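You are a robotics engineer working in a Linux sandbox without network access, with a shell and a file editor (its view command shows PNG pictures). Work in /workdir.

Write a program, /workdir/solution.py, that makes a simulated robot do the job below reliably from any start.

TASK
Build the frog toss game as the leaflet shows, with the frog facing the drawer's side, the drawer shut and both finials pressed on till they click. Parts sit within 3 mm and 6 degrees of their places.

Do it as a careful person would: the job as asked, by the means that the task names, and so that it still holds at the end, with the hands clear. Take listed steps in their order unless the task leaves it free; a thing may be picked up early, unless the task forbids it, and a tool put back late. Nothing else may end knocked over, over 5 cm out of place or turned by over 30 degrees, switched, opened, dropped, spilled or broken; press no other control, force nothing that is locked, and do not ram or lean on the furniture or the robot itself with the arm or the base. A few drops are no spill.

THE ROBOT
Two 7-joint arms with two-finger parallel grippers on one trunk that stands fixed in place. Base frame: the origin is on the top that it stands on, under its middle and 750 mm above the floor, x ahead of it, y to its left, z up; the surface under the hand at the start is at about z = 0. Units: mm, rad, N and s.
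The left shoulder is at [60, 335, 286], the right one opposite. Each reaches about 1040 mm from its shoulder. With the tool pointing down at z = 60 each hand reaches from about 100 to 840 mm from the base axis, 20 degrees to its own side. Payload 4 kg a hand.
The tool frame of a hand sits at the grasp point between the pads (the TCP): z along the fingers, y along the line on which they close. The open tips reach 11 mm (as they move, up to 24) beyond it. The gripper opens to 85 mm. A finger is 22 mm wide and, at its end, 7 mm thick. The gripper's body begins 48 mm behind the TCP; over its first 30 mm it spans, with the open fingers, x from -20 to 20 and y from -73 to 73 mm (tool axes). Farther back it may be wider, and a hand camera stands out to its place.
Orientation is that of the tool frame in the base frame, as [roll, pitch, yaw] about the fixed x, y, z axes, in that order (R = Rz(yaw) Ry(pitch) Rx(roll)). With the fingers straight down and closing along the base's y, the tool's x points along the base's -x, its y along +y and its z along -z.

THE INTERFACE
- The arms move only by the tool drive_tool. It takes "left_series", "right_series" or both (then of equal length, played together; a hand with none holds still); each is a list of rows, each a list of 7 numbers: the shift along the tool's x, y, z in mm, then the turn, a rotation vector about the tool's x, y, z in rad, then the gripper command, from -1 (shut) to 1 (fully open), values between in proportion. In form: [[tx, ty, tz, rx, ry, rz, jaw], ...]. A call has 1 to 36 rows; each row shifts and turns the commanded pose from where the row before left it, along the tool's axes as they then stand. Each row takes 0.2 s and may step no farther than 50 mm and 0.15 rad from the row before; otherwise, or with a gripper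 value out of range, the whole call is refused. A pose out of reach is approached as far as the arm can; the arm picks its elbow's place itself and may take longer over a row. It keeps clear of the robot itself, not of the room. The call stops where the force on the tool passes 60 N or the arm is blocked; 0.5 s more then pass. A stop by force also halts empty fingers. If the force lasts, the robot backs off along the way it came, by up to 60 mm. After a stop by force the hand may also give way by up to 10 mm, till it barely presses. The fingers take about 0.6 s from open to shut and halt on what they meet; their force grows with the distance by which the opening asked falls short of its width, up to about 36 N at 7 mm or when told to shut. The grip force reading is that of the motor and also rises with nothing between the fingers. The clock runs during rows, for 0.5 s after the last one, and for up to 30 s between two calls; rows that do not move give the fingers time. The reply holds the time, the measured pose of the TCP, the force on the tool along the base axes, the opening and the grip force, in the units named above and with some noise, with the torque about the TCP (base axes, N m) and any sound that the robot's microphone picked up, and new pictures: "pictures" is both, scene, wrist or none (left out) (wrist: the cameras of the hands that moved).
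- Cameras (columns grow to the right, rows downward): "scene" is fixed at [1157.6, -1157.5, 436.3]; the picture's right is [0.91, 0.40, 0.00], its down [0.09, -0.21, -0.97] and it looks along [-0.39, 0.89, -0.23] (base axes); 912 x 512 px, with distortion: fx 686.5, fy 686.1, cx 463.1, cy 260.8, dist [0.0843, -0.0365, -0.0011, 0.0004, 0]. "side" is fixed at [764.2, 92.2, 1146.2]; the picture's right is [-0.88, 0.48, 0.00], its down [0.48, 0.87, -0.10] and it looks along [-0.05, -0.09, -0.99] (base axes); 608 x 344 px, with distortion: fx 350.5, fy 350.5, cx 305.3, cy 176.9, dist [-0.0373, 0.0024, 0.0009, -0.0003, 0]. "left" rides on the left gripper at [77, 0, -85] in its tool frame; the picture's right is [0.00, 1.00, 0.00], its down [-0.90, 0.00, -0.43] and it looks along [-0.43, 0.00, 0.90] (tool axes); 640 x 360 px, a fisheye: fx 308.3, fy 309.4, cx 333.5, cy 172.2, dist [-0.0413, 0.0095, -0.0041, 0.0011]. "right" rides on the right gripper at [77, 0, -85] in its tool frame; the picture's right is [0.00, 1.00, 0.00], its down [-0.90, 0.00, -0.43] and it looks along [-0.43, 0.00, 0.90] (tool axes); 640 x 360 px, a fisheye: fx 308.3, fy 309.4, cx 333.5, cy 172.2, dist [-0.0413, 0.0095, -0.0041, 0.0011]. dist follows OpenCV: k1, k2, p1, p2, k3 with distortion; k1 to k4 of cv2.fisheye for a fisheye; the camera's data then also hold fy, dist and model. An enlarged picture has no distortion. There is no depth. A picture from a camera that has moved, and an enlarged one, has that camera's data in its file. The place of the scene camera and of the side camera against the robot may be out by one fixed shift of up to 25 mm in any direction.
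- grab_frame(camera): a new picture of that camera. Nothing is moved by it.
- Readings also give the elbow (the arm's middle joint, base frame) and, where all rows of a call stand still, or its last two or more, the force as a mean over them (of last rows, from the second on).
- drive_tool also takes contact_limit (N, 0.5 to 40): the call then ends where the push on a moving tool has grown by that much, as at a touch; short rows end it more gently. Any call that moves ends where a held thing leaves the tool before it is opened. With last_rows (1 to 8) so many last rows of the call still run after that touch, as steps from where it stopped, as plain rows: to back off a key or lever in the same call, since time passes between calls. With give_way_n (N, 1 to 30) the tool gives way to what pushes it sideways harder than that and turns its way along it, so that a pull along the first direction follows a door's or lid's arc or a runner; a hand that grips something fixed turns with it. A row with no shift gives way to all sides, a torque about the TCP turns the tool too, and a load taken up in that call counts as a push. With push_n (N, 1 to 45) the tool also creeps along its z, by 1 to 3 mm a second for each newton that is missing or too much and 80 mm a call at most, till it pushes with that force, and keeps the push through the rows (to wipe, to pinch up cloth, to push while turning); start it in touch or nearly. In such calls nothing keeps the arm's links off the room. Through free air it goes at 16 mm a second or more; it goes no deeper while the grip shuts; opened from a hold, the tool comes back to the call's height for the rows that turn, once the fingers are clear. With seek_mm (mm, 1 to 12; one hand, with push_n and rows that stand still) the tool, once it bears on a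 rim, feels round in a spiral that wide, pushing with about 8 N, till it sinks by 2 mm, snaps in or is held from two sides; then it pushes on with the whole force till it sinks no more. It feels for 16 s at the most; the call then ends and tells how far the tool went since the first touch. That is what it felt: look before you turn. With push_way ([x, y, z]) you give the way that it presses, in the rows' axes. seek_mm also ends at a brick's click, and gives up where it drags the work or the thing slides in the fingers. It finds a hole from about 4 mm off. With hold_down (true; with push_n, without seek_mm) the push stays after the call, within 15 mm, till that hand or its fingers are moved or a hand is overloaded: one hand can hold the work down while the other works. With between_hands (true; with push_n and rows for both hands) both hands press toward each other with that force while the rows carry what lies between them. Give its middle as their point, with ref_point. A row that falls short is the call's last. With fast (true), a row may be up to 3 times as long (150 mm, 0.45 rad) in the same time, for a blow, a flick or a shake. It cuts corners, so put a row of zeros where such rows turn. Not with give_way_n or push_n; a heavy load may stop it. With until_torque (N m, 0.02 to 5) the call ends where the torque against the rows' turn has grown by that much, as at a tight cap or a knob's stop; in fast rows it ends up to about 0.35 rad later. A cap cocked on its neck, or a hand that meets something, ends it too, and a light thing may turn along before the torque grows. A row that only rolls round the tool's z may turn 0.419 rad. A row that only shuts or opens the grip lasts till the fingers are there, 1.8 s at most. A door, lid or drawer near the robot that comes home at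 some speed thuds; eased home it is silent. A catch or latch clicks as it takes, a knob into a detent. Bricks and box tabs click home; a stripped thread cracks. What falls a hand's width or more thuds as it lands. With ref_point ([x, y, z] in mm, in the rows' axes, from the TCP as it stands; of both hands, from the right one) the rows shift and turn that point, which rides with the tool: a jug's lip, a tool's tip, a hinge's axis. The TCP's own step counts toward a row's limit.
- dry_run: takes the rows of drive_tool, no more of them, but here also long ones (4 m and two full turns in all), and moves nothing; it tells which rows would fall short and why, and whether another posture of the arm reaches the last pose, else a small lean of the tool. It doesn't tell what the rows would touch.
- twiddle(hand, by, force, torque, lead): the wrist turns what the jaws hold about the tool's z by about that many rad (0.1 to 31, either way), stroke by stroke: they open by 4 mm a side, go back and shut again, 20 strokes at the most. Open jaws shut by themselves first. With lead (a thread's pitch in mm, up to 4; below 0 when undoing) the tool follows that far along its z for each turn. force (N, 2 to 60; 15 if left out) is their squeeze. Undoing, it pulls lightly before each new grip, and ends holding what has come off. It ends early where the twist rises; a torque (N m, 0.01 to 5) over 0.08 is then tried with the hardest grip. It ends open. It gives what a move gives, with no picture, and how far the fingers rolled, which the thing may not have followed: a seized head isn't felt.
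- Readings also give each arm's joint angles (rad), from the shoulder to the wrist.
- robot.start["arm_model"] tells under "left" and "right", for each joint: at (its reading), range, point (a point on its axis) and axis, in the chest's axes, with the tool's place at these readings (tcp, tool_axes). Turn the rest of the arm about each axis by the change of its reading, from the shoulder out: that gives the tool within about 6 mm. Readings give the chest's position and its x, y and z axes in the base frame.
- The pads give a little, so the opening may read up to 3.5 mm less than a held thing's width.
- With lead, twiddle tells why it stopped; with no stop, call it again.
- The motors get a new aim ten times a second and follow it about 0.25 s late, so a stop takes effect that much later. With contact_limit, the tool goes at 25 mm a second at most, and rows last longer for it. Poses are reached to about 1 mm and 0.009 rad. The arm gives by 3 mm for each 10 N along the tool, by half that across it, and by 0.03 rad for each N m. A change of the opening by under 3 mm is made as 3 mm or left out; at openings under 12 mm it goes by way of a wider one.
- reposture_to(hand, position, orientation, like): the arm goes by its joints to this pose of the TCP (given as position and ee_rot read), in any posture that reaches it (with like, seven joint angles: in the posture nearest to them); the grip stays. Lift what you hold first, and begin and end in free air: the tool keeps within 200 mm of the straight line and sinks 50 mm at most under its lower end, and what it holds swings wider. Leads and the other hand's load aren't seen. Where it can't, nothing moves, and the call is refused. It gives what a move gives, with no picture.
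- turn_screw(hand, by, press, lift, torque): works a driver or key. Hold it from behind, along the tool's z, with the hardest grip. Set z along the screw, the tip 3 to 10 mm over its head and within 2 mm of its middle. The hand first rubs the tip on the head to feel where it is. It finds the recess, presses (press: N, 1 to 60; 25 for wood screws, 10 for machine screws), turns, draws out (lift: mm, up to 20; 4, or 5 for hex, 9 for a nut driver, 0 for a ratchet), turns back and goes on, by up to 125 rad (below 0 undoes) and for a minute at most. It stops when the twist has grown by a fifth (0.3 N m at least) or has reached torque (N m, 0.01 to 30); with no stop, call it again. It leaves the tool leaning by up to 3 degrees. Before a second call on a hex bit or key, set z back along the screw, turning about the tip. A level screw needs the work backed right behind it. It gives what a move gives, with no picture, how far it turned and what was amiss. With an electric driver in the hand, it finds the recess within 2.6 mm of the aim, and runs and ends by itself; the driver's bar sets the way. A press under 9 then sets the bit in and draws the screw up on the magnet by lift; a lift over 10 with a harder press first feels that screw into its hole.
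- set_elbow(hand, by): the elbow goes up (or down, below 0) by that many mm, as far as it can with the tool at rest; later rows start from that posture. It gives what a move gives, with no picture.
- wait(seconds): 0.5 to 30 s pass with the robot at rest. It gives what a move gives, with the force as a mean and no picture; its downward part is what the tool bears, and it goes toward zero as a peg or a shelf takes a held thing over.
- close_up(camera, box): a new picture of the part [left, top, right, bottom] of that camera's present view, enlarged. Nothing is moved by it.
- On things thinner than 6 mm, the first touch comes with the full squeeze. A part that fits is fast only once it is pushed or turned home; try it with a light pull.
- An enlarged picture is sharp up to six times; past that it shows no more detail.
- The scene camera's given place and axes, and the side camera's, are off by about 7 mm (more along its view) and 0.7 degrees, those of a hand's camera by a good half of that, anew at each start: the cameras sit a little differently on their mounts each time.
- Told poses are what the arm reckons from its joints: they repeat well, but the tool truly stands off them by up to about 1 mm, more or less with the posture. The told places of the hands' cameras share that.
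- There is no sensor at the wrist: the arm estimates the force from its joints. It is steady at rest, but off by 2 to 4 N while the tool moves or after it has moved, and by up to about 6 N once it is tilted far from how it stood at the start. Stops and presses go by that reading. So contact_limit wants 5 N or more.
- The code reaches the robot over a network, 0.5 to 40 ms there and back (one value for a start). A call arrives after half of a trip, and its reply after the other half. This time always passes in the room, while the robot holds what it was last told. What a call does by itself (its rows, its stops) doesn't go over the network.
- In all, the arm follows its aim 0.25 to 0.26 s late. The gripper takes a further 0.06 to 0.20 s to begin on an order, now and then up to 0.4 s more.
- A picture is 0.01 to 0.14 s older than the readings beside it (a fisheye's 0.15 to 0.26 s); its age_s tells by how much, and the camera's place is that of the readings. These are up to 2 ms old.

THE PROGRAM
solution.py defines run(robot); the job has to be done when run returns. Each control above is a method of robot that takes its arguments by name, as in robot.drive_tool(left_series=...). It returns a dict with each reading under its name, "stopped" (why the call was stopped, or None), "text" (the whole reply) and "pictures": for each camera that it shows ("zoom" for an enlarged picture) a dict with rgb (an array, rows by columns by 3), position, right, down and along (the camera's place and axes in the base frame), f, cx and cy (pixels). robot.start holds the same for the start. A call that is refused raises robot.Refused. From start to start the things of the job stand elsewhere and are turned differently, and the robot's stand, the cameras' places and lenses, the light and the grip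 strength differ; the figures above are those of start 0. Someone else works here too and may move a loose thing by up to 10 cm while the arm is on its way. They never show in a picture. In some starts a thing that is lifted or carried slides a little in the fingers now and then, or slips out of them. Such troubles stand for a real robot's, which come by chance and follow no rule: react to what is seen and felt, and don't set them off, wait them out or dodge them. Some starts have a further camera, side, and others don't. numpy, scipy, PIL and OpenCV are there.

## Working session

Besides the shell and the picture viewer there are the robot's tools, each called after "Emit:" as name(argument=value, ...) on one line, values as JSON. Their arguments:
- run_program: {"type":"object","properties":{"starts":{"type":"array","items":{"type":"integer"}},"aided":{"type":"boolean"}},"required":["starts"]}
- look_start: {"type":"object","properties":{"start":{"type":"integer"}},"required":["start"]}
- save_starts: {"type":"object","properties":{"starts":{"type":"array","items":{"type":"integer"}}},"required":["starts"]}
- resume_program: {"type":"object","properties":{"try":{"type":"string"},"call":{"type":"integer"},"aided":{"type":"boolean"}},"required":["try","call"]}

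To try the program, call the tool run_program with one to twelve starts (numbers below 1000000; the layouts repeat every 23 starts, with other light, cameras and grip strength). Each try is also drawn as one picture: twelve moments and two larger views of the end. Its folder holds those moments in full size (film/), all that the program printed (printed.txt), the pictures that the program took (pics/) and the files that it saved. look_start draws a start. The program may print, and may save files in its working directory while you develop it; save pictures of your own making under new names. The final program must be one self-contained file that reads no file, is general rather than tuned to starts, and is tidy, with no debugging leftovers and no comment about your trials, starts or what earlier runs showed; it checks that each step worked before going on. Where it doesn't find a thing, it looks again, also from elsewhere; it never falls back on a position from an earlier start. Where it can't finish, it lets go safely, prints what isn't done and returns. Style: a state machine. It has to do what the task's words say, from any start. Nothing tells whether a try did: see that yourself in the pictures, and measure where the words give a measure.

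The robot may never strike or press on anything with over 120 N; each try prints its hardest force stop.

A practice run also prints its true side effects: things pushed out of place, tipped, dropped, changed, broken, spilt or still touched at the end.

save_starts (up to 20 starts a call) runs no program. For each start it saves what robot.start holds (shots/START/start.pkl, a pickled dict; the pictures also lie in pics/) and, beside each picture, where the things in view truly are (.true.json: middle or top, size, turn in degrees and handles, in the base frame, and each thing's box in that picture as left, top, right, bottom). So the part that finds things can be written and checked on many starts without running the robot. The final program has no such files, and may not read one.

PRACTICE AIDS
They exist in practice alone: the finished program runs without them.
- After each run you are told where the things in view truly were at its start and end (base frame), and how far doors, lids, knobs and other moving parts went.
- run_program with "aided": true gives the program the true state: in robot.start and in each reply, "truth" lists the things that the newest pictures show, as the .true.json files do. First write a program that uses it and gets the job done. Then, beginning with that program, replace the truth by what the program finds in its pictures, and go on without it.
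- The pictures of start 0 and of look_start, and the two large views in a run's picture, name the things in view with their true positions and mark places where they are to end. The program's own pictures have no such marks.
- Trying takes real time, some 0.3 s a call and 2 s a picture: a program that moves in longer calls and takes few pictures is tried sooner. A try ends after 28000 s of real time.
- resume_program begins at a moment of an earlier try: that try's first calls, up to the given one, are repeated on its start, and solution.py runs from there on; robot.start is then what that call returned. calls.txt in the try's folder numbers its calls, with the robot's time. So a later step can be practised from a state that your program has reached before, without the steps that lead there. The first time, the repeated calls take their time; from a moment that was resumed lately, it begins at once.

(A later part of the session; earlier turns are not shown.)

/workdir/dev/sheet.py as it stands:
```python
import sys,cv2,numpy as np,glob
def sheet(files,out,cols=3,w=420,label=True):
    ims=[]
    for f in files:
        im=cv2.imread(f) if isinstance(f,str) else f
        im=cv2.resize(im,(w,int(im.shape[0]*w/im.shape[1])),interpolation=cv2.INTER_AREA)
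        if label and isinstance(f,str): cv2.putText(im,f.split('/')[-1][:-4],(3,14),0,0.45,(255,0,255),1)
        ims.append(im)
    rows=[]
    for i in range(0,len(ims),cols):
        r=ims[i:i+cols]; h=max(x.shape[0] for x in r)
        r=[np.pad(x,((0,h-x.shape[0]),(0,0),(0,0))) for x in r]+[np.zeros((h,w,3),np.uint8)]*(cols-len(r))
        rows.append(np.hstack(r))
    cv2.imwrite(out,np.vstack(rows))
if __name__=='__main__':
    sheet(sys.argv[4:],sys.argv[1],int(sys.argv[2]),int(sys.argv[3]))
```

```bash
cd /workdir; cat src/40_robot.py src/50_space.py
```

```text
# --------------------------------------------------------------------------------------
# The robot
# --------------------------------------------------------------------------------------

UPPER_ARM, FOREARM, HAND = 420.8, 314.4, 309.5
DOWN = pose(np.diag([-1.0, 1.0, -1.0]))
OPEN = 85.0
ROW_MM, ROW_DEGREES = 48.0, 8.3


def finger_tip(width):
    """How far the finger tips reach beyond the tool's centre at this opening."""
    return np.sqrt(57.5 ** 2 - (width / 2 - 5.5) ** 2) - 33


class Gripper:
    """The hand's shape at one opening, with fine and coarse sets of spheres that cover it."""

    def __init__(self, width):
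        inner, tip, knuckle = width / 2, finger_tip(width), -66 - 23 * width / OPEN

        def link(side, half_x, *joints):
            return Solid(np.vstack([corners(half_x, span(side, y - r, y + r), (z - r, z + r))
                                    for y, z, r in joints]), DARK)

        pads, links = [], []
        for s in SIDES:
            pads += [box(11, span(s, inner, inner + 7), (tip - 37.5, tip), DARK),
                     box(7.5, span(s, inner + 7, inner + 13.5), (tip - 42, tip - 6.5), DARK)]
            follower, coupler = (inner + 7.5, tip - 43.5, 5), (inner + 25.5, tip - 50, 5.5)
            links += [link(s, 14, follower, coupler), link(s, 14, coupler, (61, knuckle, 6)),
                      link(s, 14, (61, knuckle, 6), (30, -88, 6)), link(s, 19.5, follower, (13.2, -81, 5))]
        body = [Solid(np.vstack([corners(16, 20, (-52, -48)), corners(20, 43, (-101, -84))]), DARK),
                box((-56, -30), 13, (-122, -84), DARK), lathe([(38, -145), (38, -101)], DARK, sides=10),
                box((-46, 70), 46, (-162, -144), DARK), lathe([(48, -HAND - 45), (48, -162)], WHITE, sides=10)]
        camera = [box((64, 100), 14, (-116, -82), DARK), box((30, 80), 14, (-144, -105), DARK)]
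        self.shape, self.seen_from_own_camera = Shape(pads + links + body + camera, 1e3), Shape(pads + links, 1e3)
        self.fine = np.vstack([cover(pads, 4, 0), cover(links, 7, 2), cover(body[:4] + camera, 14, 5), wrist_spheres()])
        self.coarse = np.vstack([cover(pads + links, 24, 0), cover(body[:4] + camera, 30, 3), wrist_spheres()])


def cover(solids, spacing, radius):
    """Spheres (x, y, z, radius) along the edges of some solids."""
    points = [np.linspace(s.points[a], s.points[b], int(np.linalg.norm(s.points[a] - s.points[b]) / spacing) + 2)
              for s in solids for a, b in s.edges[:, :2]]
    points = np.vstack(points)
    points = points[np.unique(np.rint(points / (0.6 * spacing)), axis=0, return_index=True)[1]]
    return spheres_at(points, radius)


def wrist_spheres():
    return np.array([(0, 0, z, 56.0) for z in (-195, -235, -275, -HAND)])


@functools.lru_cache(maxsize=None)
def gripper(width):
    return Gripper(width)


def posture(side, T, swivel=15.0):
    """For tool poses (..., 4, 4): joint angles with the elbow up, the elbow's place, and the
    margin in rad that the joints have left."""
    R, shoulder = T[..., :3, :3], np.array([60, 330 * side, 286])
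    line = T[..., :3, 3] - HAND * R[..., 2] - shoulder
    reach, ahead = np.linalg.norm(line, axis=-1), unit(line)
    up = unit(EZ - ahead * ahead[..., 2:])
    bulge = np.cos(np.radians(swivel)) * up + side * np.sin(np.radians(swivel)) * np.cross(up, ahead)
    foot = np.minimum((UPPER_ARM ** 2 - FOREARM ** 2 + reach ** 2) / (2 * reach), UPPER_ARM)[..., None]
    upper = foot * ahead + np.sqrt(UPPER_ARM ** 2 - foot ** 2) * bulge
    fore, hinge = unit(line - upper), np.cross(bulge, ahead)
    wrist = np.stack([np.cross(hinge, fore), hinge, fore], -2) @ (R * [-1, -1, 1])
    level = unit(np.cross(EZ, upper))
    q = np.stack([-side * np.arctan2(upper[..., 1], upper[..., 0]), np.arccos(upper[..., 2] / UPPER_ARM),
                  side * np.arctan2((np.cross(level, hinge) * unit(upper)).sum(-1), (level * hinge).sum(-1)),
                  np.arccos(np.clip((unit(upper) * fore).sum(-1), -1, 1)),
                  side * np.arctan2(wrist[..., 1, 2], wrist[..., 0, 2]), np.arccos(np.clip(wrist[..., 2, 2], -1, 1)),
                  side * np.arctan2(wrist[..., 2, 1], -wrist[..., 2, 0])], -1)
    margin = np.min([(722 - reach) / 100, 2.45 - q[..., 3], 2.4 - np.abs(q[..., 4]), q[..., 5] - 0.2,
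                     1.98 - q[..., 5], 2.9 - np.abs(q[..., 6]), (upper[..., 2] - 20) / 100], axis=0)
    return q, shoulder + upper, margin


def sweep(A, B, shares, whole_turns=0):
    """Tool poses on the straight way from A to B; the tool may roll the long way round."""
    lean = aligning(A[:3, 2], B[:3, 2])
    left = (lean @ A)[:3, :3].T @ B[:3, :3]
    roll = np.arctan2(left[1, 0], left[0, 0]) + 2 * np.pi * whole_turns
    shares = np.asarray(shares, float)[:, None]
    poses = np.tile(np.eye(4), (len(shares), 1, 1))
    poses[:, :3, :3] = (Rotation.from_rotvec(shares * rotvec(lean)).as_matrix() @ A[:3, :3]
                        @ Rotation.from_rotvec(shares * roll * EZ).as_matrix())
    poses[:, :3, 3] = A[:3, 3] + shares * (B[:3, 3] - A[:3, 3])
    return poses


class Leg:
    """A straight stretch of the tool's way."""

    def __init__(self, A, B, whole_turns=0):
        self.A, self.B, self.whole_turns = A, B, whole_turns
        self.mm = np.linalg.norm(B[:3, 3] - A[:3, 3])
        steps = self.at(np.linspace(0, 1, 9))
        self.degrees = 8 * max(apart(steps[k], steps[k + 1])[1] for k in (0, 4, 7))
        self.rows = max(self.mm / ROW_MM, self.degrees / ROW_DEGREES)

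    def at(self, shares):
        return sweep(self.A, self.B, shares, self.whole_turns)

    def samples(self, mm, degrees):
        return self.at(np.linspace(0, 1, int(max(self.mm / mm, self.degrees / degrees)) + 2))

    def steps(self, speed=1.0):
        """The poses at the ends of its rows, slow at both ends."""
        for count in itertools.count(1):
            k = np.arange(count)
            pace = np.minimum(1, np.minimum(k + 0.8, count - k - 0.4) / 1.7)
            if pace.sum() * speed >= self.rows:
                return list(self.at(np.cumsum(pace) / pace.sum()))


class Arm:
    """One arm: what it was told, what it reads, its camera, and what it holds."""

    def __init__(self, robot, name, side):
        self.robot, self.name, self.side = robot, name, side
        self.read(robot.start)
        self.aim, self.opening = self.T, OPEN
        picture = robot.start["pictures"][name]
        self.lens, self.camera = Lens(picture), inv(self.T) @ told_pose(picture)
        self.mount = Joint(np.eye(4), 4.0, 0.5)
        self.load, self.grip = None, None

    def read(self, reply):
        reading = lambda key: np.array(reply[f"{self.name}_{key}"], float)
        self.T = pose(Rotation.from_euler("xyz", reading("ee_rot")).as_matrix(), reading("position"))
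        self.joints, self.elbow = reading("joint angles"), reading("elbow")
        self.force, self.width = reading("ft_force"), float(reading("gripper_width"))

    @property
    def gripper(self):
        return gripper(int(round(np.clip(self.width, 0, OPEN))))

    @property
    def eye(self):
        """The camera's pose in the tool's frame."""
        return self.camera @ self.mount.T

    def rows(self, poses):
        jaw, rows = float(np.clip(2 * self.opening / OPEN - 1, -1, 1)), []
        for A, B in zip([self.aim] + poses, poses):
            step = inv(A) @ B
            rows.append([*map(float, step[:3, 3]), *map(float, rotvec(step)), jaw])
        return rows

    def arrived(self, reply, poses):
        """Takes in the reply to rows that were to lead through these poses."""
        self.read(reply)
        mm, degrees = apart(poses[-1], self.T)
        lost = reply["stopped"] or mm > 12 or degrees > 4
        self.aim = self.T if lost else poses[-1]
        if self.load:
            self.load.T = self.T @ self.grip
        return not lost

    def follow(self, poses, **options):
        """Leads the tool through the poses; tells whether it got to the end."""
        self.heard = ""
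        for k in range(0, len(poses), 36):
            some = poses[k:k + 36]
            reply = self.robot.drive_tool(**{f"{self.name}_series": self.rows(some)}, **options)
            self.heard += reply["text"]
            self.stopped = reply["stopped"]
            if not self.arrived(reply, some):
                return False
        return True

    def straight(self, goal, speed=1.0, rest=0, **options):
        return self.follow(Leg(self.aim, goal).steps(speed) + [goal] * rest, **options)

    def set_opening(self, width):
        self.opening = width
        return self.follow([self.aim])

    def view(self, picture, wobble=None, others=()):
        """A view from this hand's camera; the wobble stands for what the arm doesn't know of its pose."""
        tool = self.T
        wobble = wobble or Joint(np.eye(4), 0.5, 0.06)
        view = View(picture, [tool, wobble, self.camera, self.mount],
                    [Body(self.gripper.seen_from_own_camera, tool)] + [Body(a.gripper.shape, a.T) for a in others])
        view.arm, view.tool, view.wobble = self, tool, wobble
        return view

    def zoom(self, point, size):
        """An enlarged picture of about this many mm round a point, or None if that is out of view."""
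        local = apply(inv(self.T @ self.eye), point)
        middle = self.lens.project(local)
        half = np.clip(self.lens.f[0] * np.arctan(size / 2 / np.linalg.norm(local)), 53, self.lens.size[1] / 2 - 1)
        if not self.lens.inside(middle, -half / 2):
            return None
        middle = np.clip(middle, half, self.lens.size - half)
        frame = [int(round(v)) for v in (*(middle - half), *(middle + half))]
        return self.robot.close_up(camera=self.name, box=frame)["pictures"]["zoom"]


# --------------------------------------------------------------------------------------
# Free space: clear ways for a hand, and places from which its camera sees a thing
# --------------------------------------------------------------------------------------

def spheres_at(points, radius=0.0):
    return np.c_[points, np.full(len(points), float(radius))]


def spread(poses, spheres):
    """The spheres (x, y, z, radius) of a frame at each of its poses, in one list."""
    poses = np.asarray(poses).reshape(-1, 4, 4)
    centres = np.einsum("kij,nj->kni", poses[:, :3, :3], spheres[:, :3]) + poses[:, None, :3, 3]
    return np.c_[centres.reshape(-1, 3), np.tile(spheres[:, 3], len(poses))]


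def gaps(spheres, bodies, enough, table=True):
    """How far each sphere is from the bodies and the table, up to enough."""
    centres, radii = spheres[:, :3], spheres[:, 3]
    result = np.minimum(centres[:, 2] - radii, enough) if table else np.full(len(spheres), float(enough))
    for body in bodies:
        local, shape = apply(inv(body.T), centres), body.shape
        near = np.flatnonzero(np.maximum(shape.low - local, local - shape.high).max(1) < radii + enough)
        if len(near):
            distance = shape.clearance(local[near], radii[near].max() + enough)
            result[near] = np.minimum(result[near], distance - radii[near])
    return result


def limb_spheres(elbow, T):
    wrist = T[..., :3, 3] - HAND * T[..., :3, 2]
    return spheres_at(np.linspace(wrist, elbow, 6).reshape(-1, 3), 60)


class Space:
    """What one arm has to keep clear of: the table, the things on it and the other arm."""

    def __init__(self, arm, other, bodies):
        self.arm = arm
        self.bodies = [b for b in bodies if b is not arm.load]
        self.other_hand = [Body(other.gripper.shape, other.T)] + ([other.load] if other.load else [])
        self.other_limb = limb_spheres(other.elbow, other.T)
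        self.spheres = arm.gripper.coarse
        if arm.load:
            self.spheres = np.vstack([self.spheres, spread(arm.grip, cover(arm.load.shape.solids, 14, 0))])

    def clear(self, poses, margins):
        """Whether the hand and its load keep these margins at these poses, and the arm can take them."""
        poses = np.asarray(poses).reshape(-1, 4, 4)
        joints, elbows, slack = posture(self.arm.side, poses)
        if slack.min() < -0.12 or (len(poses) > 1 and np.abs(np.diff(joints[:, 4:], axis=0)).max() > 1.0):
            return False
        spheres, limb = spread(poses, self.spheres), limb_spheres(elbows, poses)
        wanted = np.repeat(np.broadcast_to(margins, len(poses)), len(self.spheres))
        if (gaps(spheres, self.bodies, wanted.max() + 1) < wanted).any():
            return False
        large = np.vstack([spheres[spheres[:, 3] > 30], limb])
        between_limbs = np.linalg.norm(large[:, None, :3] - self.other_limb[None, :, :3], axis=-1)
        return (between_limbs.min() > 150 and gaps(limb, self.bodies, 21).min() > 20
                and gaps(np.vstack([spheres, limb]), self.other_hand, 31, table=False).min() > 30)

    def raised(self, T, height):
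        """The pose at another height, drawn toward the shoulder as far as its reach demands."""
        T = moved(T, (height - T[2, 3]) * EZ)
        line = T[:3, 3] - HAND * T[:3, 2] - (60, 330 * self.arm.side, 286)
        level = np.hypot(line[0], line[1])
        limit = np.sqrt(max(705 ** 2 - line[2] ** 2, 1)) - 0.5 * max(line[2] - 330, 0)
        return moved(T, -max(level - limit, 0) * unit(line * [1, 1, 0]))

    def leg(self, A, B):
        """The straight leg from A to B that keeps the wrist within its range."""
        roll = posture(self.arm.side, np.array([A, B]))[0][:, 6]
        short = Leg(A, B)
        steps = posture(self.arm.side, short.samples(60, 30))[0][:, 6]
        wraps = round((np.unwrap(steps)[-1] - roll[1]) / (2 * np.pi))
        return Leg(A, B, -self.arm.side * wraps) if wraps else short

    def route(self, goal, start=None):
        """The legs of a clear way to the goal, or None."""
        start = self.arm.aim if start is None else start
        level = max(start[2, 3], goal[2, 3])
        ways = [[]]
        for height in level + np.array([0, 45, 90, 140, 200, 260]):
            if height < 430:
                up, over = self.raised(start, height), self.raised(goal, height)
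                ways += [[over], [up], [up, over]]
        home = moved(turn(EZ, 120 * self.arm.side) @ DOWN, (470, 300 * self.arm.side, 360))
        ways.append([self.raised(start, max(level, 330)), home, self.raised(goal, max(level, 330))])
        for stops in ways:
            stops = [start] + stops + [goal]
            legs = [self.leg(A, B) for A, B in zip(stops, stops[1:]) if max(apart(A, B)) > 0.01]
            if all(self.leg_is_clear(leg, start, goal) for leg in legs):
                return legs
        return None

    def leg_is_clear(self, leg, start, goal):
        poses = leg.samples(22, 9)
        from_end = np.min([np.linalg.norm(poses[:, :3, 3] - T[:3, 3], axis=1)
                           + 60 * np.linalg.norm(poses[:, :3, :3] - T[:3, :3], axis=(1, 2)) for T in (start, goal)], axis=0)
        return self.clear(poses, np.clip(0.3 * from_end - 3, -3, 22))

    def vantages(self, point, distances, elevations, near=None):
        """Tool poses whose camera looks at the point, with their lines of sight and the seconds it takes to get there."""
        arm, near = self.arm, self.arm.aim if near is None else near
        azimuth, elevation, distance, yaw = (g.ravel() for g in np.meshgrid(
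            np.radians(np.arange(0, 360, 20)), np.radians(elevations), distances, np.arange(0, 360, 24)))
        sight = -np.c_[np.cos(azimuth) * np.cos(elevation), np.sin(azimuth) * np.cos(elevation), np.sin(elevation)]
        level = Rotation.from_euler("z", yaw + heading(near), degrees=True).as_matrix() @ DOWN[:3, :3]
        local = np.einsum("kji,kj->ki", level, sight)
        forward = np.clip(np.arctan2(-local[:, 0], local[:, 2]), *np.radians([8, 21]))
        aside = np.clip(np.arcsin(local[:, 1]), *np.radians([-32, 32]))
        usable = np.c_[-np.sin(forward) * np.cos(aside), np.sin(aside), np.cos(forward) * np.cos(aside)]
        axis = np.cross(usable, local)
        lean = np.arcsin(np.linalg.norm(axis, axis=1))
        poses = np.tile(np.eye(4), (len(sight), 1, 1))
        poses[:, :3, :3] = level @ Rotation.from_rotvec(unit(axis) * lean[:, None]).as_matrix()
        poses[:, :3, 3] = point - sight * distance[:, None] - poses[:, :3, :3] @ arm.camera[:3, 3]
        joints, _, slack = posture(arm.side, poses)
        roll = np.abs(joints[:, 6] - posture(arm.side, near)[0][6]) + np.linalg.norm(poses[:, :3, 2] - near[:3, 2], axis=1) / 2
        seconds = np.maximum(np.linalg.norm(poses[:, :3, 3] - near[:3, 3], axis=1) / 230, roll / 0.7)
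        keep = (slack > 0.05) & (lean < np.radians(48)) & ((usable * local).sum(1) > 0)
        return poses[keep], sight[keep], (seconds + lean)[keep]

    def seen_share(self, T, points, hidden_by):
        """The share of the points that the camera sees with the tool at T."""
        origin = (T @ self.arm.camera)[:3, 3]
        distance = cast(origin, unit(points - origin), hidden_by + self.other_hand)[0]
        return np.mean(distance > np.linalg.norm(points - origin, axis=1) - 3)
```

```bash
cd /workdir; cat src/60_grasps.py; cat dev/hook.py dev/build.sh
```

```text
# --------------------------------------------------------------------------------------
# Grasps, and plans that take a part to its place or to a better rest on the table
# --------------------------------------------------------------------------------------

STANDOFF = 70.0       # the hand comes in straight from this far
MOST_LEAN = 72.0      # degrees between the fingers and straight down


def pinches(name):
    """Where the fingers may take a part: point, line of closing, width, how far the tips may reach
    past the point, and a cost."""
    if name == "drawer":
        return [((0, y, 24), EX, 70, (10,), cost) for y, cost in ((28, 0), (40, 1))]
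    if name == "frog":
        return [((0, -12, 30), EX, 34, (9, 5), 0), ((0, 9, 9), EX, 46, (7.5, 3), 0.6), ((0, 0, -5), EX, 24, (3, 6), 4),
                ((0, 0, -5), EY, 16, (3, 6), 4)] + [((15 * s, 0, 1.5), EY, 52, (4, 10), 3) for s in SIDES]
    if name == "wheel":
        return [(turn(EX, a)[:3, 2] * 10, turn(EX, a)[:3, 1], 3, (5,), 0) for a in (0, 90, 180, 270)]
    if name == "bridge":
        found = [((0, y, 7), EX, 51, (6, 3.5), 1.5 + abs(y) / 5) for y in (0, -3, 3)]
        for degrees in (0, -45, 45, -90, 90):
            outward = turn(EY, degrees)[:3, 2]
            found += [(22 * outward + 12 * EZ, EY, 12, (12, 7), abs(degrees) / 55), (22 * outward + 12 * EZ, outward, 7, (3.5, 1), 5)]
        return found
    if name == "finial":
        return [((0, 0, 13.5), turn(EZ, a)[:3, 0], 24, (8, 5.5), 0) for a in range(0, 180, 15)]
    if "post" in name:
        heights = ((98, 0), (78, 1), (55, 2)) if name == "tall post" else ((33, 0), (23, 0.5), (9, 2))
        return [((0, 0, z), axis, 22, (16, 10, 5.5, 1, -3), cost) for axis in (EX, EY) for z, cost in heights]
    top = (lambda x: 70 - 0.397 * x) if name == "side fence" else (lambda x: SHAPES[name].high[2])
    return [((x, 0, top(x) - 8), EY, 6, (12, 7), abs(x) / 40) for x in (0, -30, 30, -62, 62, -80, 80)
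            if abs(x) < SHAPES[name].high[0] - 25]


class Grasps:
    """All the grasps of one kind of part: tool poses in the part's frame, widths, pinched points and costs."""

    def __init__(self, name):
        self.shape, rows = SHAPES[name], []
        for point, axis, width, bites, cost in pinches(name):
            first = -EZ if abs(axis[2]) < 0.01 else unit(np.cross(axis, EX if abs(axis[0]) < 0.5 else EY))
            for degrees, sign, (k, bite), aside in itertools.product(range(0, 360, 10), SIDES, enumerate(bites), (0, -4, 4)):
                z, y = turn(axis, degrees)[:3, :3] @ first, sign * axis
                x = np.cross(y, z)
                tool = pose(np.c_[x, y, z], point - z * (finger_tip(width) - bite) + x * aside)
                rows.append((tool, width, point, cost + 0.5 * k + abs(aside) / 6))
        self.tools, self.widths, self.points, self.costs = (np.array(column) for column in zip(*rows))
        self.fits = functools.lru_cache(maxsize=None)(self.fits)

    def fits(self, k):
        """Whether the open hand gets there without touching the part."""
        spheres = spread(backed(self.tools[k], (0, 8, 16, 30)), gripper(self.widths[k] + 8).fine)
        return gaps(spheres, [Body(self.shape, np.eye(4))], 3, table=False).min() > 1.8


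grasps_of = functools.lru_cache(maxsize=None)(Grasps)


def backed(T, distances):
    return np.array([T @ shift(z=-d) for d in distances])


def awkwardness(side, tools, widths):
    """A cost for each tool pose; infinite where the arm can't take it or the hand would meet the table."""
    cost, (x, y, z, height) = np.full(len(tools), np.inf), tools[:, 2].T
    lean = np.degrees(np.arccos(np.clip(-z, -1, 1)))
    tips = height + z * finger_tip(widths) - 11 * np.abs(x) - (widths / 2 + 11) * np.abs(y)
    near = np.flatnonzero((lean < MOST_LEAN) & (tips > 1) & (height + 100 * x - 82 * z > 3))
    joints, _, slack = posture(side, tools[near])
    slack = np.minimum(slack, posture(side, tools[near] @ shift(z=-STANDOFF))[2])
    cost[near] = np.where(slack > 0.03, (lean[near] / 28) ** 2 + 2 * np.maximum(np.abs(joints[:, 6]) - 1.8, 0)
                          + 5 * np.maximum(0.3 - slack, 0) + np.maximum(-side * tools[near, 1, 3] - 120, 0) / 40, np.inf)
    return cost


def room(side, tool, width, bodies, came_from=None):
    """How the hand fits at a pose and on its way in: the opening to use, and a cost that is infinite if it doesn't."""
    poses = backed(tool, np.r_[7:40:8, 50, STANDOFF])
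    if came_from is not None:
        poses = np.concatenate([poses, [moved(tool, came_from * share) for share in np.linspace(0.1, 1, 8)]])
    if gaps(limb_spheres(posture(side, tool)[1], tool), bodies, 21).min() > 20:
        for extra, margin, cost in ((16, 3.5, 0), (9, 2.5, 0.8), (8, 1.0, 2)):
            opening = int(np.clip(width + extra, 14, OPEN))
            hands = np.vstack([gripper(opening).fine, gripper(width).fine[::3]])
            if all(gaps(spread(some, hands), bodies, margin + 1).min() > margin for some in (tool, poses)):
                return opening, cost
    return None, np.inf


class Plan:
    """A part, the arm and grasp that take it, and the pose that it is to get."""

    def __init__(self, arm, part, tool, width, point, opening, target, release, final):
        self.arm, self.part, self.tool, self.width, self.point = arm, part, tool, width, point
        self.opening, self.target, self.release, self.final = opening, target, release, final


def as_gripped(part):
    """The part's pose once the fingers have shut on it: the wheel spins till a paddle stands up."""
    if part.name != "wheel":
        return part.T
    spin = (np.degrees(np.arctan2(part.T[2, 1], part.T[2, 2])) + 45) % 90 - 45
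    return part.T @ turn(EX, -np.clip(spin, -20, 20))


def best_plan(arms, parts, targets, bodies, came_from, final, barred=()):
    """The cheapest way to take one of the parts to one of the targets (pose, cost), or None."""
    options = []
    for arm, part in itertools.product(arms, parts):
        grasps = grasps_of(part.name)
        taking = grasps.costs + awkwardness(arm.side, as_gripped(part) @ grasps.tools, grasps.widths)
        for side, T in barred:
            near = np.linalg.norm((as_gripped(part) @ grasps.tools - T)[:, :3] * [60, 60, 60, 1], axis=(1, 2)) < 25
            taking += 2.0 * near * (side == arm.side)
        usable = np.flatnonzero(np.isfinite(taking))
        for target, extra in targets:
            costs = taking[usable] + extra + 1.2 * awkwardness(arm.side, target @ grasps.tools[usable], grasps.widths[usable])
            options += [(costs[i], arm, part, usable[i], target) for i in np.flatnonzero(np.isfinite(costs))]
    options.sort(key=lambda option: option[0])

    @functools.lru_cache(maxsize=None)
    def room_to_take(arm, part, k):
        grasps, others = grasps_of(part.name), [b for b in bodies if b is not part]
        return room(arm.side, as_gripped(part) @ grasps.tools[k], grasps.widths[k], others, 40 * EZ) if grasps.fits(k) else (0, np.inf)

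    best, least, tried = None, np.inf, 0
    for cost, arm, part, k, target in options:
        if cost >= least or tried > 400:
            break
        opening, taking = room_to_take(arm, part, k)
        if cost + taking < least:
            grasps, others, tried = grasps_of(part.name), [b for b in bodies if b is not part], tried + 1
            release, placing = room(arm.side, target @ grasps.tools[k], grasps.widths[k], others, came_from)
            if cost + taking + placing < least:
                least = cost + taking + placing
                best = Plan(arm, part, grasps.tools[k], grasps.widths[k], grasps.points[k], opening, target, release, final)
    log("plan", best and (best.arm.name, best.part.name, best.point, best.width, best.opening, best.release, "lean", round(angle((best.part.T @ best.tool)[:3, 2], -EZ)), round(angle((best.target @ best.tool)[:3, 2], -EZ))), round(least, 2), len(options), tried)  # dev
    return best


# For each kind, the directions in its own frame that point up when it rests on the table, and a cost
RESTS = {"frog": [((0, 0.41, 0.91), 0), ((0, -0.41, 0.91), 0), ((0.57, 0, 0.82), 1), ((-0.57, 0, 0.82), 1),
                  ((0, 0.96, 0.26), 6), ((0.98, 0.04, -0.19), 8), ((-0.98, 0.04, -0.19), 8)],
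         "bridge": [(EZ, 0), (EY, 9), (-EY, 9)],
         "finial": [(EZ, 0)] + [(turn(EZ, a)[:3, :3] @ (0.99, 0, 0.11), 6) for a in range(0, 360, 30)],
         "short post": [(EZ, 0)] + [(s * axis, 6) for axis in (EX, EY) for s in SIDES],
         "tall post": [(s * axis, 0) for axis in (EX, EY) for s in SIDES]}


def resting(name, up, spot, degrees):
    """The pose of a part that rests at a spot of the table."""
    shape, T = SHAPES[name], turn(EZ, degrees) @ aligning(up, EZ)
    middle = apply(T, shape.middle)
    return moved(T, (spot[0] - middle[0], spot[1] - middle[1], -apply(T, shape.vertices)[:, 2].min()))


def free_spots(table, bodies, near, count):
    """Spots of bare table within reach, those with much room and near a given point first."""
    spots = lattice((280, -620, 5), (760, 621, 6), 20.0).reshape(-1, 3)
    spots = spots[within(table, spots, 60)]
    free = np.min([gaps(spheres_at(spots + z * EZ), bodies, 130, table=False) + z / 2 for z in (0, 30, 60)], axis=0)
    from_base = np.hypot(spots[:, 0] - 60, np.abs(spots[:, 1]) - 330)
    cost = np.linalg.norm(spots - near, axis=1) / 8 - free + np.maximum(np.abs(from_base - 480) - 70, 0) / 2
    chosen = []
    for k in np.argsort(cost):
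        if free[k] > 45 and len(chosen) < count and all(np.linalg.norm(spots[k] - spot) > 120 for spot in chosen):
            chosen.append(spots[k])
    return chosen


def rest_targets(arms, part, spots, goals):
    """Poses in which to put a part down, each with a cost for taking it on from there to a goal."""
    grasps, targets = grasps_of(part.name), []
    placing = [grasps.costs + np.min([awkwardness(arm.side, goal @ grasps.tools, grasps.widths) for goal in goals], axis=0)
               for arm in arms]
    best = [np.argsort(costs + np.arange(len(costs)) % 7)[:min(np.isfinite(costs).sum(), 2500)] for costs in placing]
    for (up, cost), (k, spot), degrees in itertools.product(RESTS.get(part.name, ()), enumerate(spots), range(0, 360, 45)):
        T = resting(part.name, up, spot, degrees)
        onward = min((costs[some] + awkwardness(arm.side, T @ grasps.tools[some], grasps.widths[some])).min(initial=25)
                     for arm, costs, some in zip(arms, placing, best))
        cost += k + onward + 6 * sum(angle(up, before) < 10 for before in part.rests)
        targets += [(T, cost)] + [(moved(T, 4.5 * EZ), cost + 3)] * (part.name == "finial" and up[2] < 0.5)
    return targets


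CABINET_GRASP = shift(0, 1, 79.5) @ DOWN     # through the frog's and the wheel's holes


def cabinet_places(cabinet, table, bodies):
    """Places with room for building and for the drawer's way in, the best first, each with the things in the way."""
    grid = lattice((380, -200, -180), (640, 201, 180), 10.0).reshape(-1, 3)
    grid = np.vstack([(*cabinet.T[:2, 3], heading(cabinet.T)), grid])
    c, s = np.cos(np.radians(grid[:, 2])), np.sin(np.radians(grid[:, 2]))
    swing = np.abs((grid[:, 2] - heading(cabinet.T) + 180) % 360 - 180)
    cost = (np.linalg.norm(grid[:, :2] - cabinet.T[:2, 3], axis=1) / 10 + swing / 12 + np.abs(grid[:, 1]) / 10
            + np.maximum(np.abs(grid[:, 0] - 470) - 40, 0) / 4 + 12)
    cost[0] -= 12
    for x, y in corners(130, 95, 0)[::2, :2]:
        cost[~within(table, grid[:, :2] + np.c_[c * x - s * y, s * x + c * y], 15)] = np.inf
    in_the_way = {}
    for body in bodies:
        marks = apply(body.T, cover(body.shape.solids, 16, 0)[:, :3])
        marks = marks[np.unique(np.c_[np.rint(marks[:, :2] / 8), marks[:, 2] > TRAY + 1.5], axis=0, return_index=True)[1]]
        marks, live = marks[marks[:, 2] < 150], np.flatnonzero(np.isfinite(cost))
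        offset = (marks[None, :, :2] - grid[live, None, :2]).astype(np.float32)
        x = np.abs(offset[..., 0] * c[live, None] + offset[..., 1] * s[live, None])
        y = offset[..., 1] * c[live, None] - offset[..., 0] * s[live, None]
        gap = np.maximum(x - 130, np.abs(y) - 95)
        lane = np.maximum(x - 105, np.abs(y + 190) - 95)[:, marks[:, 2] > TRAY + 1.5].min(1, initial=99)
        near = np.minimum(gap.min(1), 99 if body.name == "drawer" else lane)
        cost[live] += np.maximum(30 - near, 0) / 5 + np.maximum(70 - gap[:, marks[:, 2] > 100].min(1, initial=99), 0) / 8
        in_the_way[body] = set(live[near < 10])
        cost[live[near < 10]] += 60 if body.name in SMALL_PARTS else np.inf
    return [(shift(*grid[k, :2]) @ turn(EZ, grid[k, 2]), [b for b in bodies if k in in_the_way[b]])
            for k in np.argsort(cost)[:300] if np.isfinite(cost[k])]


def cabinet_plan(arms, cabinet, place, bodies):
    """A plan to shift the cabinet, and the poses that it passes, as low as its way allows; or None."""
    outline, start = cover(cabinet.shape.solids[:3], 10, 0), cabinet.T
    tools = [(arm, CABINET_GRASP @ flip) for arm in arms for flip in HALF_TURN]
    vias = [place[:3, 3], start[:3, 3]] + list(lattice((440, -80, 0), (660, 81, 1), 70.0).reshape(-1, 3))
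    for height, via in itertools.product((16, 42, 68, 160), [None] + vias):
        stops = [start, place] if via is None else [start, pose(start[:3, :3], via), pose(place[:3, :3], via), place]
        stops = [moved(T, (height - T[2, 3]) * EZ) for T in stops]
        way = np.concatenate([Leg(A, B).samples(10, 4) for A, B in zip(stops, stops[1:])])
        reach = min(gaps(spread(T, outline), bodies, 9, table=False).min() for T in (stops[0], stops[-1]))
        if reach > 2 and all(gaps(spread(some, outline), bodies, 9, table=False).min() > min(6, reach - 0.5)
                             for some in (way[::5], way)):
            costs = [awkwardness(arm.side, way @ tool, 53).max() for arm, tool in tools]
            if np.isfinite(min(costs)):
                arm, tool = tools[int(np.argmin(costs))]
                return Plan(arm, cabinet, tool, 53, np.array([0, 1, 62.0]), 57, place, 57, False), stops
    return None


# ---- development only ----
import time as _time, pickle as _pickle
np.set_printoptions(precision=2, suppress=True, linewidth=170)
_log = open("log.txt", "w")
_clock = [0.0, 0]
def log(*a):
    print(f"[{_clock[0]:6.1f} #{_clock[1]}]", *a, file=_log, flush=True)
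class Spy:
    def __init__(self, robot):
        self._r = robot; self.start = robot.start; self.Refused = robot.Refused; self.truth = {}; self.n = 0
    def __getattr__(self, name):
        f = getattr(self._r, name)
        def call(**k):
            r = f(**k); _clock[1] += 1
            _clock[0] = r.get("clock", _clock[0])
            if r.get("stopped"): log("STOP", name, r["stopped"])
            extra = [l for l in r["text"].split("\n") if not l.startswith(("left_", "right_", "chest", "clock")) and "joints allow" not in l and l.strip()]
            if extra and name not in ("close_up", "grab_frame") and not r.get("stopped"): log("TEXT", name, " | ".join(extra)[:300])
            elif extra and r.get("stopped") and len(extra) > 1: log("TEXT", name, " | ".join(extra[1:])[:300])
            return r
        return call
#!/bin/bash
# build.sh [extra dev files]: src + hooks -> solution.py
cd /workdir; cat src/*.py "$@" > solution.py; python3 -m py_compile solution.py
```

```bash
cd /workdir; cat dev/dv.py dev/d3.py dev/t2.py dev/p1.py
```

```text
import sys,glob,json,os,time,pickle,re
sys.path.insert(0,'/workdir/dev')
import numpy as np, cv2
np.set_printoptions(precision=2,suppress=True,linewidth=170)
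def log(*a): print('   LOG',*a)
for _f in sorted(glob.glob('/workdir/src/*.py')):
    exec(compile(open(_f).read(),_f,'exec'),globals())
from sheet import sheet
def load(f):
    f=f.replace('.png','').replace('.json','')
    c=json.load(open(f+'.json'))
    for k in ('position','right','down','along','dist'):
        if k in c: c[k]=np.array(c[k],float)
    c['rgb']=cv2.imread(f+'.png')[...,::-1].copy(); c['name']=f
    return c
def last(): return sorted(glob.glob('/workdir/runs/*'))[-1]
def run_dir(n): return glob.glob(f'/workdir/runs/{n:03d}_*')[0]
def draw(view,bodies,others=(),scale=1,col=(255,0,255),crop=None,size=None):
    im=view.rgb[...,::-1].copy(); o=np.zeros(2); 
    if crop is not None:
        uv=view.project(np.vstack([b.vertices for b in bodies])); lo=uv.min(0); hi=uv.max(0); c=(lo+hi)/2; r=(hi-lo).max()/2*crop
        o=c-r; scale=size/(2*r)
        im=cv2.warpAffine(im,np.array([[scale,0,-o[0]*scale],[0,scale,-o[1]*scale]]),(size,size))
    elif scale!=1: im=cv2.warpAffine(im,np.array([[scale,0,0],[0,scale,0.]]),(int(im.shape[1]*scale),int(im.shape[0]*scale)))
    for b in bodies:
        e=Edges(view,b,[b.T],list(bodies)+list(others),1.0,most=900)
        if not e.count: continue
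        for p in (view.project(apply(b.T,e.marks))-o)*scale: cv2.circle(im,(int(round(p[0]*4)),int(round(p[1]*4))),4,col,-1,cv2.LINE_AA,2)
    return im
def hand_views(run,nums,mount,wobble=(0.5,0.08)):
    """views of zoom pictures of one hand; pictures from the same place share a wobble joint"""
    vs=[];js=[];prev=None
    for n in nums:
        fs=glob.glob(f'{run_dir(run)}/pics/{n:03d}_*.png')
        if not fs: continue
        c=load(fs[0]); T=told_pose(c)
        if prev is None or apart(prev,T)[0]>5: js.append(Joint(np.eye(4),*wobble))
        prev=T; v=View(c,[T,js[-1],mount]); v.name=n; vs.append(v)
    return vs,js
def fit_dims(views,targets,joints,dims,free,others=(),reaches=(3,2,1,1),prior=2.0,**opt):
    """targets: (builder(dims)->Shape, chain)"""
    d0=dict(dims)
    for reach in reaches:
      for tol in (0.6*reach,0.3*reach):
        bodies=[Body(b(dims),chain_pose(ch)[0]) for b,ch in targets]
        es=[];owner=[]
        for v in views:
            for k,(b,ch) in enumerate(targets):
                e=Edges(v,bodies[k],ch,bodies+list(others),reach,**opt)
                if e.count: es.append(e); owner.append(k)
        dV=[[(b({**dims,f:dims[f]+0.01}).vertices-bodies[k].shape.vertices)/0.01 for f in free] for k,(b,ch) in enumerate(targets)]
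        tot=np.zeros(len(free))
        dM=[]
        for e,k in zip(es,owner):
            s=bodies[k].shape; en=s.ends[e.index]; sh=s.share[e.index]
            dM.append(np.array([d[en[:,0]]*(1-sh)+d[en[:,1]]*sh for d in dV[k]]).reshape(len(free),e.count,3))
        for it in range(3):
            J,off=normal_equations(es,joints,tol)
            D=[]
            for e,m in zip(es,dM):
                pts,ac,o,w=e.measure(tol); R=chain_pose(e.chain)[0][:3,:3]
                sc=np.sqrt(w)/(np.hypot(0.5*tol+0.1,0.7*e.pixel)*np.sqrt(1+e.count/60))
                D.append(((m@R.T)*ac).sum(-1).T*sc[:,None])
            D=np.vstack(D+[np.zeros((6*len(joints),len(free)))])
            A=np.block([[J,D],[np.zeros((len(free),J.shape[1])),np.eye(len(free))/prior]])
            r=np.r_[off,[(dims[f]-d0[f])/prior for f in free]]
            H=A.T@A; st=np.linalg.solve(H,-A.T@r)
            for k,j in enumerate(joints): j.adjust(st[6*k:6*k+6])
            sd=st[6*len(joints):]
            for f,x in zip(free,sd): dims[f]+=x
            for e,m in zip(es,dM): e.marks=e.marks+np.tensordot(sd,m,1)
    sig=np.sqrt(np.diag(np.linalg.inv(H)))[6*len(joints):]
    print(' '.join(f'{f}={dims[f]:.2f}({s:.2f})' for f,s in zip(free,sig)))
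    w=np.concatenate([e.measure(0.3)[3] for e in es]); o=np.concatenate([e.measure(0.3)[2] for e in es])
    print('found',w.mean().round(2),'rms',np.sqrt((w*o*o).sum()/w.sum()).round(3))
    return [Body(b(dims),chain_pose(ch)[0]) for b,ch in targets]
def show(T): return f'{T[:3,3]} rot {np.degrees(rotvec(T))} head {heading(T):.2f} tilt {angle(T[:3,2],EZ):.2f}'
def off(j): o=j.offset; return np.r_[o[:3],np.degrees(o[3:])]
def shots(run):
    d=pickle.load(open(run+'/shots.pkl','rb'))
    for s in d['shots']: s[4]['rgb']=cv2.imdecode(s[4]['rgb'],1)
    return d
RUNS={int(r.split('start')[1]):r for r in sorted(glob.glob('/workdir/runs/016_*')+glob.glob('/workdir/runs/017_*'))}
RUNS=dict(sorted(RUNS.items()))
class FakeArm(Arm):
    def __init__(s,name,camera):
        s.name=name; s.side=1 if name=='left' else -1; s.camera=camera; s.mount=Joint(np.eye(4),4.0,0.5); s.load=None; s.width=85
def make_views(d,use_tcp=False):
    arms={n:FakeArm(n,c) for n,c in d['camera'].items()}; vs=[]
    for tag,n,T,w,p in d['shots']:
        a=arms[n]; a.width=w; a.T=T; v=a.view(p); v.tag=tag
        if use_tcp: v.chain[0]=T
        vs.append(v)
    return arms,vs
def truth_pose(t,dx=0,dy=0,z=0,dyaw=0): return shift(*t['centre'][:2],z)@turn(EZ,t['yaw']+dyaw)@shift(dx,dy)

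KIND={'frog game cabinet':'cabinet','token drawer':'drawer','brass frog':'frog','paddle wheel':'wheel','brass bridge':'bridge'}
def true_bodies(truth,loose=True):
    B=[]; first=True
    for t in truth:
        k=KIND.get(t['name'],t['name']); S=SHAPES[k]
        if t['tilt']>2 and k!='wheel': continue
        R=turn(EZ,t['yaw']+180*(k=='side fence'))@turn(EX,15 if k=='wheel' else 0)
        T=shift(*t['centre'])@R@shift(*-S.middle)
        if k=='cabinet': T[2,3]=0
        if loose or k not in('frog','bridge','finial','short post'): B.append(Body(S,T,k))
        if k=='wheel': B.append(Body(SHAPES['brass tray'],truth_pose(t),'brass tray'))
        if k=='tall post' and first: first=False; B.append(Body(SHAPES['wood tray'],truth_pose(t,dyaw=-90),'wood tray'))
    return B
def calibrated(r):
    d=shots(r); arms,vs=make_views(d); B=true_bodies(d['truth']); sv=[v for v in vs if v.tag in('survey',) or v.tag.startswith('cab')]
    ms=[a.mount for a in arms.values()]; c=B[0]; C=Joint(c.T,(8,8,.3),(.02,.02,3))
    fit(sv,[(c,[C])],[C]+ms,B,reaches=(10,6,3)); fit(sv,[(c,[C])],[C]+ms+[v.wobble for v in sv],B,reaches=(2,))
    return d,arms,vs,B

def world(st,verbose=False):
    d=shots(RUNS[st]); arms,vs=make_views(d); sv=[v for v in vs if v.tag=='survey']
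    c,s=find_cabinet(sv); S=[s]
    bd=[Backdrop(v,[c]) for v in sv]; tb=find_table(top_view(bd,GREEN,0)); B=[tb,c]
    dr,s=find_drawer(sv,bd,B); B.append(dr); S.append(s)
    bd=[Backdrop(v,B[1:]) for v in sv]; g=bare_table(bd,tb)
    for n in('brass tray','wood tray'):
        t,s=find_tray(sv,bd,n,g,B); B.append(t); S.append(s)
    bd=[Backdrop(v,B[1:]) for v in sv]; l,s=find_leaflet(sv,bd,bare_table(bd,tb),B); B.insert(3,l); S.append(s)
    H=[Body(SHAPES[k],t.T@T,k) for t in B[-2:] for k,T in HOLDERS[t.name] if k not in SMALL_PARTS]
    js=[Joint(b.T,*FLAT) for b in (c,B[-2],B[-1])]
    tg=[(c,[js[0]]),(B[-2],[js[1]]),(B[-1],[js[2]])]+[(h,[js[2],inv(js[2].T)@h.T]) for h in H[1:]]
    S+=fit(sv+[v for v in vs if v.tag.startswith('cab')],tg,js+[a.mount for a in arms.values()]+[v.wobble for v in sv],B+H,(3,2),most=100)
    for h in H:
        b,s=settle(sv,h.name,[h.T],(1.5,2),[x for x in B+H if x is not h],(3,2)); h.T=b.T; S.append(s)
    if verbose: print(st,np.array(S))
    return d,arms,vs,sv,B+H
def cached_world(st):
    f=f'/workdir/view/w{st}.pkl'
    if not os.path.exists(f):
        d,arms,vs,sv,B=world(st,True); pickle.dump(([(b.name,b.T,b.shape.high) for b in B],{n:a.mount.T for n,a in arms.items()}),open(f,'wb'))
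    L,M=pickle.load(open(f,'rb')); d=shots(RUNS[st]); arms,vs=make_views(d)
    for n in M: arms[n].mount.T=M[n]
    B=[Body(SHAPES[n] if n!='table' else Shape([box(h[0],h[1],(-20,0),GREEN)],1e3),T,n) for n,T,h in L]
    return d,arms,vs,[v for v in vs if v.tag=='survey'],B
from dv import *
ims=[]
for st in map(int,sys.argv[2:]):
    d,arms,vs,sv,B=cached_world(st); bd=[Backdrop(v,B) for v in sv]
    for col,names in((BRASS,('frog','bridge','finial')),(RED,('short post',))):
        L=find_lumps(bd,col,B[1:],B[0],(200,-700,2),(900,700,75)); left={n:KINDS[n][1] for n in names}
        for l in L:
            t0=time.time()
            if not any(left.values()): break
            zs=[v for v in vs if v.lens.model!='fisheye' and not v.tag.startswith('cab') and v.lens.inside(v.project(l.middle),120)][:5]
            print(st,len(l.points),int(l.size),len(zs),end=': ')
            while zs:
                h=Hull(l,zs+sv,B); got=None
                for n in names:
                    if not left[n]: continue
                    G,c=h.poses(n,10),0; G+=[t.T@T for t in B if t.name in HOLDERS for k,T in HOLDERS[t.name] if k==n and np.linalg.norm(apply(t.T@T,SHAPES[n].middle)-l.middle)<25]
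                    if not G: print(f'({n[:3]} {c:.1f})',end=' '); continue
                    b,s=recognise(zs,n,G,B); print(f'{n[:3]} c{c:.2f} n{len(G)} s{s:.2f}',end=' ')
                    if s>GOOD_FIT:
                        t=min([t for t in d['truth'] if KIND.get(t['name'],t['name'])==n],key=lambda t:np.linalg.norm(b.middle-t['centre']))
                        print(f"[e{np.linalg.norm(b.middle-t['centre']):.1f} tilt {angle(b.T[:3,2],EZ):.0f}/{t['tilt']:.0f} yaw {heading(b.T):.0f}/{t['yaw']:.0f}]",end=' ')
                        got=b; left[n]-=1; B.append(b); ims.append(draw(zs[0],[b],B,crop=1.3,size=200)); break
                if not got: break
                rest=find_lumps([Backdrop(v,B) for v in zs+sv],col,B[1:],B[0],l.points.min(0)-4,l.points.max(0)+5)
                if not rest: break
                l=rest[0]; print('+',len(l.points),end=' ')
            print(f'{time.time()-t0:.1f}s')
        if any(left.values()): print('MISSING',left)
    pickle.dump([(b.name,b.T) for b in B if b.name in SMALL_PARTS],open(f'/workdir/view/p{st}.pkl','wb'))
sheet(ims,f'/workdir/view/{sys.argv[1]}.png',7,200)
def run(robot):
    robot=Spy(robot)
    L,R=Arm(robot,'left',1),Arm(robot,'right',-1); arms=(L,R)
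    shots=[]
    def keep(tag,arm,pic):
        if pic is not None:
            p=dict(pic); p['rgb']=cv2.imencode('.png',pic['rgb'])[1]; shots.append((tag,arm.name,arm.T.copy(),arm.width,p))
    def both(goals,**k):
        ps=[sum((leg.steps() for leg in g),[]) for g in goals]; n=max(map(len,ps))+3
        ps=[p+[p[-1]]*(n-len(p)) for p in ps]
        for i in range(0,n,36):
            r=robot.drive_tool(left_series=L.rows(ps[0][i:i+36]),right_series=R.rows(ps[1][i:i+36]),**(k if i+36>=n else {}))
            for a,p in zip(arms,ps):
                if not a.arrived(r,p[i:i+36]): log('LOST',a.name)
        return r
    def state(a):
        q,e,m=posture(a.side,a.T); log(a.name,a.T[:3,3],'q',a.joints,'model',q,'elbow',a.elbow-e,round(float(m),2))
    for a in arms: keep('start',a,robot.start['pictures'][a.name])
    both([[Leg(a.aim,moved(turn(EZ,25*a.side)@DOWN,(420,300*a.side,390)))] for a in arms])
    for a in arms:
        q,e,m=posture(a.side,a.T); state(a)
        if a.joints[1]<0:
            r=robot.reposture_to(hand=a.name,position=list(a.T[:3,3]),orientation=list(Rotation.from_matrix(a.T[:3,:3]).as_euler('xyz')),like=list(q))
            a.read(r); a.aim=a.T; state(a)
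    for x,y,z,yaw in ((340,450,385,35),(590,450,360,35),(540,190,365,90),(560,220,365,165),(430,430,385,250)):
        r=both([[Space(a,b,[]).leg(a.aim,moved(turn(EZ,yaw*a.side)@DOWN,(x,y*a.side,z)))] for a,b in (arms,arms[::-1])],pictures='wrist')
        for a in arms:
            keep('survey',a,r['pictures'][a.name]); state(a); log((inv(a.T)@told_pose(r['pictures'][a.name]))[:3,3])
    truth=robot.start['truth']; truth=truth['things'] if isinstance(truth,dict) else truth
    bodies=[]
    for t in truth:
        sx,sy,_=t['size']
        if t['tilt']>1: sx=sy=max(t['size'])
        bodies.append(Body(Shape([box(sx/2,sy/2,(0,t['foot_top_z'][1]),RED)],1e3),shift(*t['centre'][:2])@turn(EZ,t['yaw']),t['name']))
    bodies.append(Body(Shape([box((100,300),600,(0,255),WHITE)],1e3),np.eye(4),'leaflet'))
    def inspect(a,b,tag,point,size,n,dist,elev,own=None):
        used=[]
        for k in range(n):
            t0=_time.process_time()
            sp=Space(a,b,bodies); poses,sight,sec=sp.vantages(point,dist,elev)
            nov=np.degrees(np.arccos(np.clip(sight@np.array(used).T,-1,1))).min(1) if used else 0
            for i in np.argsort(sec-np.minimum(nov,55)/7)[:200]:
                if sp.clear(poses[i],25) and sp.seen_share(poses[i],point+corners(8,8,(0,8)),[x for x in bodies if x is not own])>0.7:
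                    legs=sp.route(poses[i])
                    if legs: break
            else: log('no vantage',tag); return
            t1=_time.process_time()-t0
            ok=a.follow(sum((l.steps() for l in legs),[])+[poses[i]]*2); used.append(sight[i])
            log(tag,'sight',sight[i],'legs',len(legs),'plan',round(t1,2),ok); state(a)
            keep(tag,a,a.zoom(point,size))
    def park(a,b):
        legs=Space(a,b,bodies).route(moved(turn(EZ,140*a.side)@DOWN,(450,480*a.side,330))); a.follow(sum((l.steps() for l in legs),[]))
    for a,b in (arms,arms[::-1]):
        for k,(t,bd) in enumerate(zip(truth,bodies)):
            c=np.array(t['centre'],float)
            if 'cabinet' in t['name']: inspect(a,b,f'cabinet{k}',c+[0,0,18],330,3,[330],[50,65],bd)
        for k,(t,bd) in enumerate(zip(truth,bodies)):
            c=np.array(t['centre'],float)
            if t['name'] in (('short post',) if a is L else ('brass bridge','brass frog','finial','paddle wheel')):
                inspect(a,b,t['name']+str(k),c+np.random.randn(3)*4,130,3 if 'wheel' not in t['name'] else 2,[230,290],[42,55,70],bd)
        park(a,b)
    _pickle.dump(dict(shots=shots,truth=truth,camera={a.name:a.camera for a in arms}),open('shots.pkl','wb'))
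from dv import *
for st in map(int,sys.argv[1:]):
    d,arms,vs,sv,B=cached_world(st); B+=[Body(SHAPES[n],T,n) for n,T in pickle.load(open(f'/workdir/view/p{st}.pkl','rb'))]
    arms=list(arms.values()); table,cab=B[:2]; t0=time.time()
    P=cabinet_places(cab,table,B[2:]); t1=time.time()
    for k,(T,way) in enumerate(P):
        r=cabinet_plan(arms,cab,T,B[2:])
        if r: break
    print('==',st,cab.T[:2,3],round(heading(cab.T)),'->',T[:2,3],round(heading(T)),[b.name for b in way],k,r[0].arm.name,len(r[1]),r[1][0][2,3],f'{t1-t0:.1f} {time.time()-t1:.1f}')
    for b in way: b.T=moved(b.T,np.r_[free_spots(table,B[1:],b.middle,3)[0][:2]-b.middle[:2],0])
    cab.T=T; loose_=[b for b in B if b.name in KINDS]
    for s in leaflet_steps():
      for rep in range(4):
        t0=time.time(); parts=[b for b in loose_ if b.name==s.name]
        if not parts: break
        way=cab.T[:3,:3]@s.way; goal=cab.T@s.place
        if s.name=='drawer': goal=moved(goal,-60*way)
        import io,contextlib; buf=io.StringIO()
        with contextlib.redirect_stdout(buf):
            p=best_plan(arms,parts,[(goal@S,0) for S in KINDS[s.name][2]],B[1:],-way*(min(s.depth,100)+10),True)
            if not p: p=best_plan(arms,parts[:1],rest_targets(arms,parts[0],free_spots(table,B[1:],parts[0].middle,3),[goal@S for S in KINDS[s.name][2][::1+3*(s.name=='finial')]]),B[1:],30*EZ,False)
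        if not p or not p.final or time.time()-t0>3 or angle(p.part.T[:3,2],EZ)>20: print(f'  {s.name} t{angle((p.part if p else parts[0]).T[:3,2],EZ):.0f}',p and p.final,buf.getvalue().strip().split('\n')[-1][11:].replace('array','').replace('np.int64',''),f'{time.time()-t0:.1f}s')
        if not p: break
        p.part.T=cab.T@s.place if p.final else p.target
        p.part.rests.append(p.target[2,:3])
        if p.final: loose_.remove(p.part); break
```

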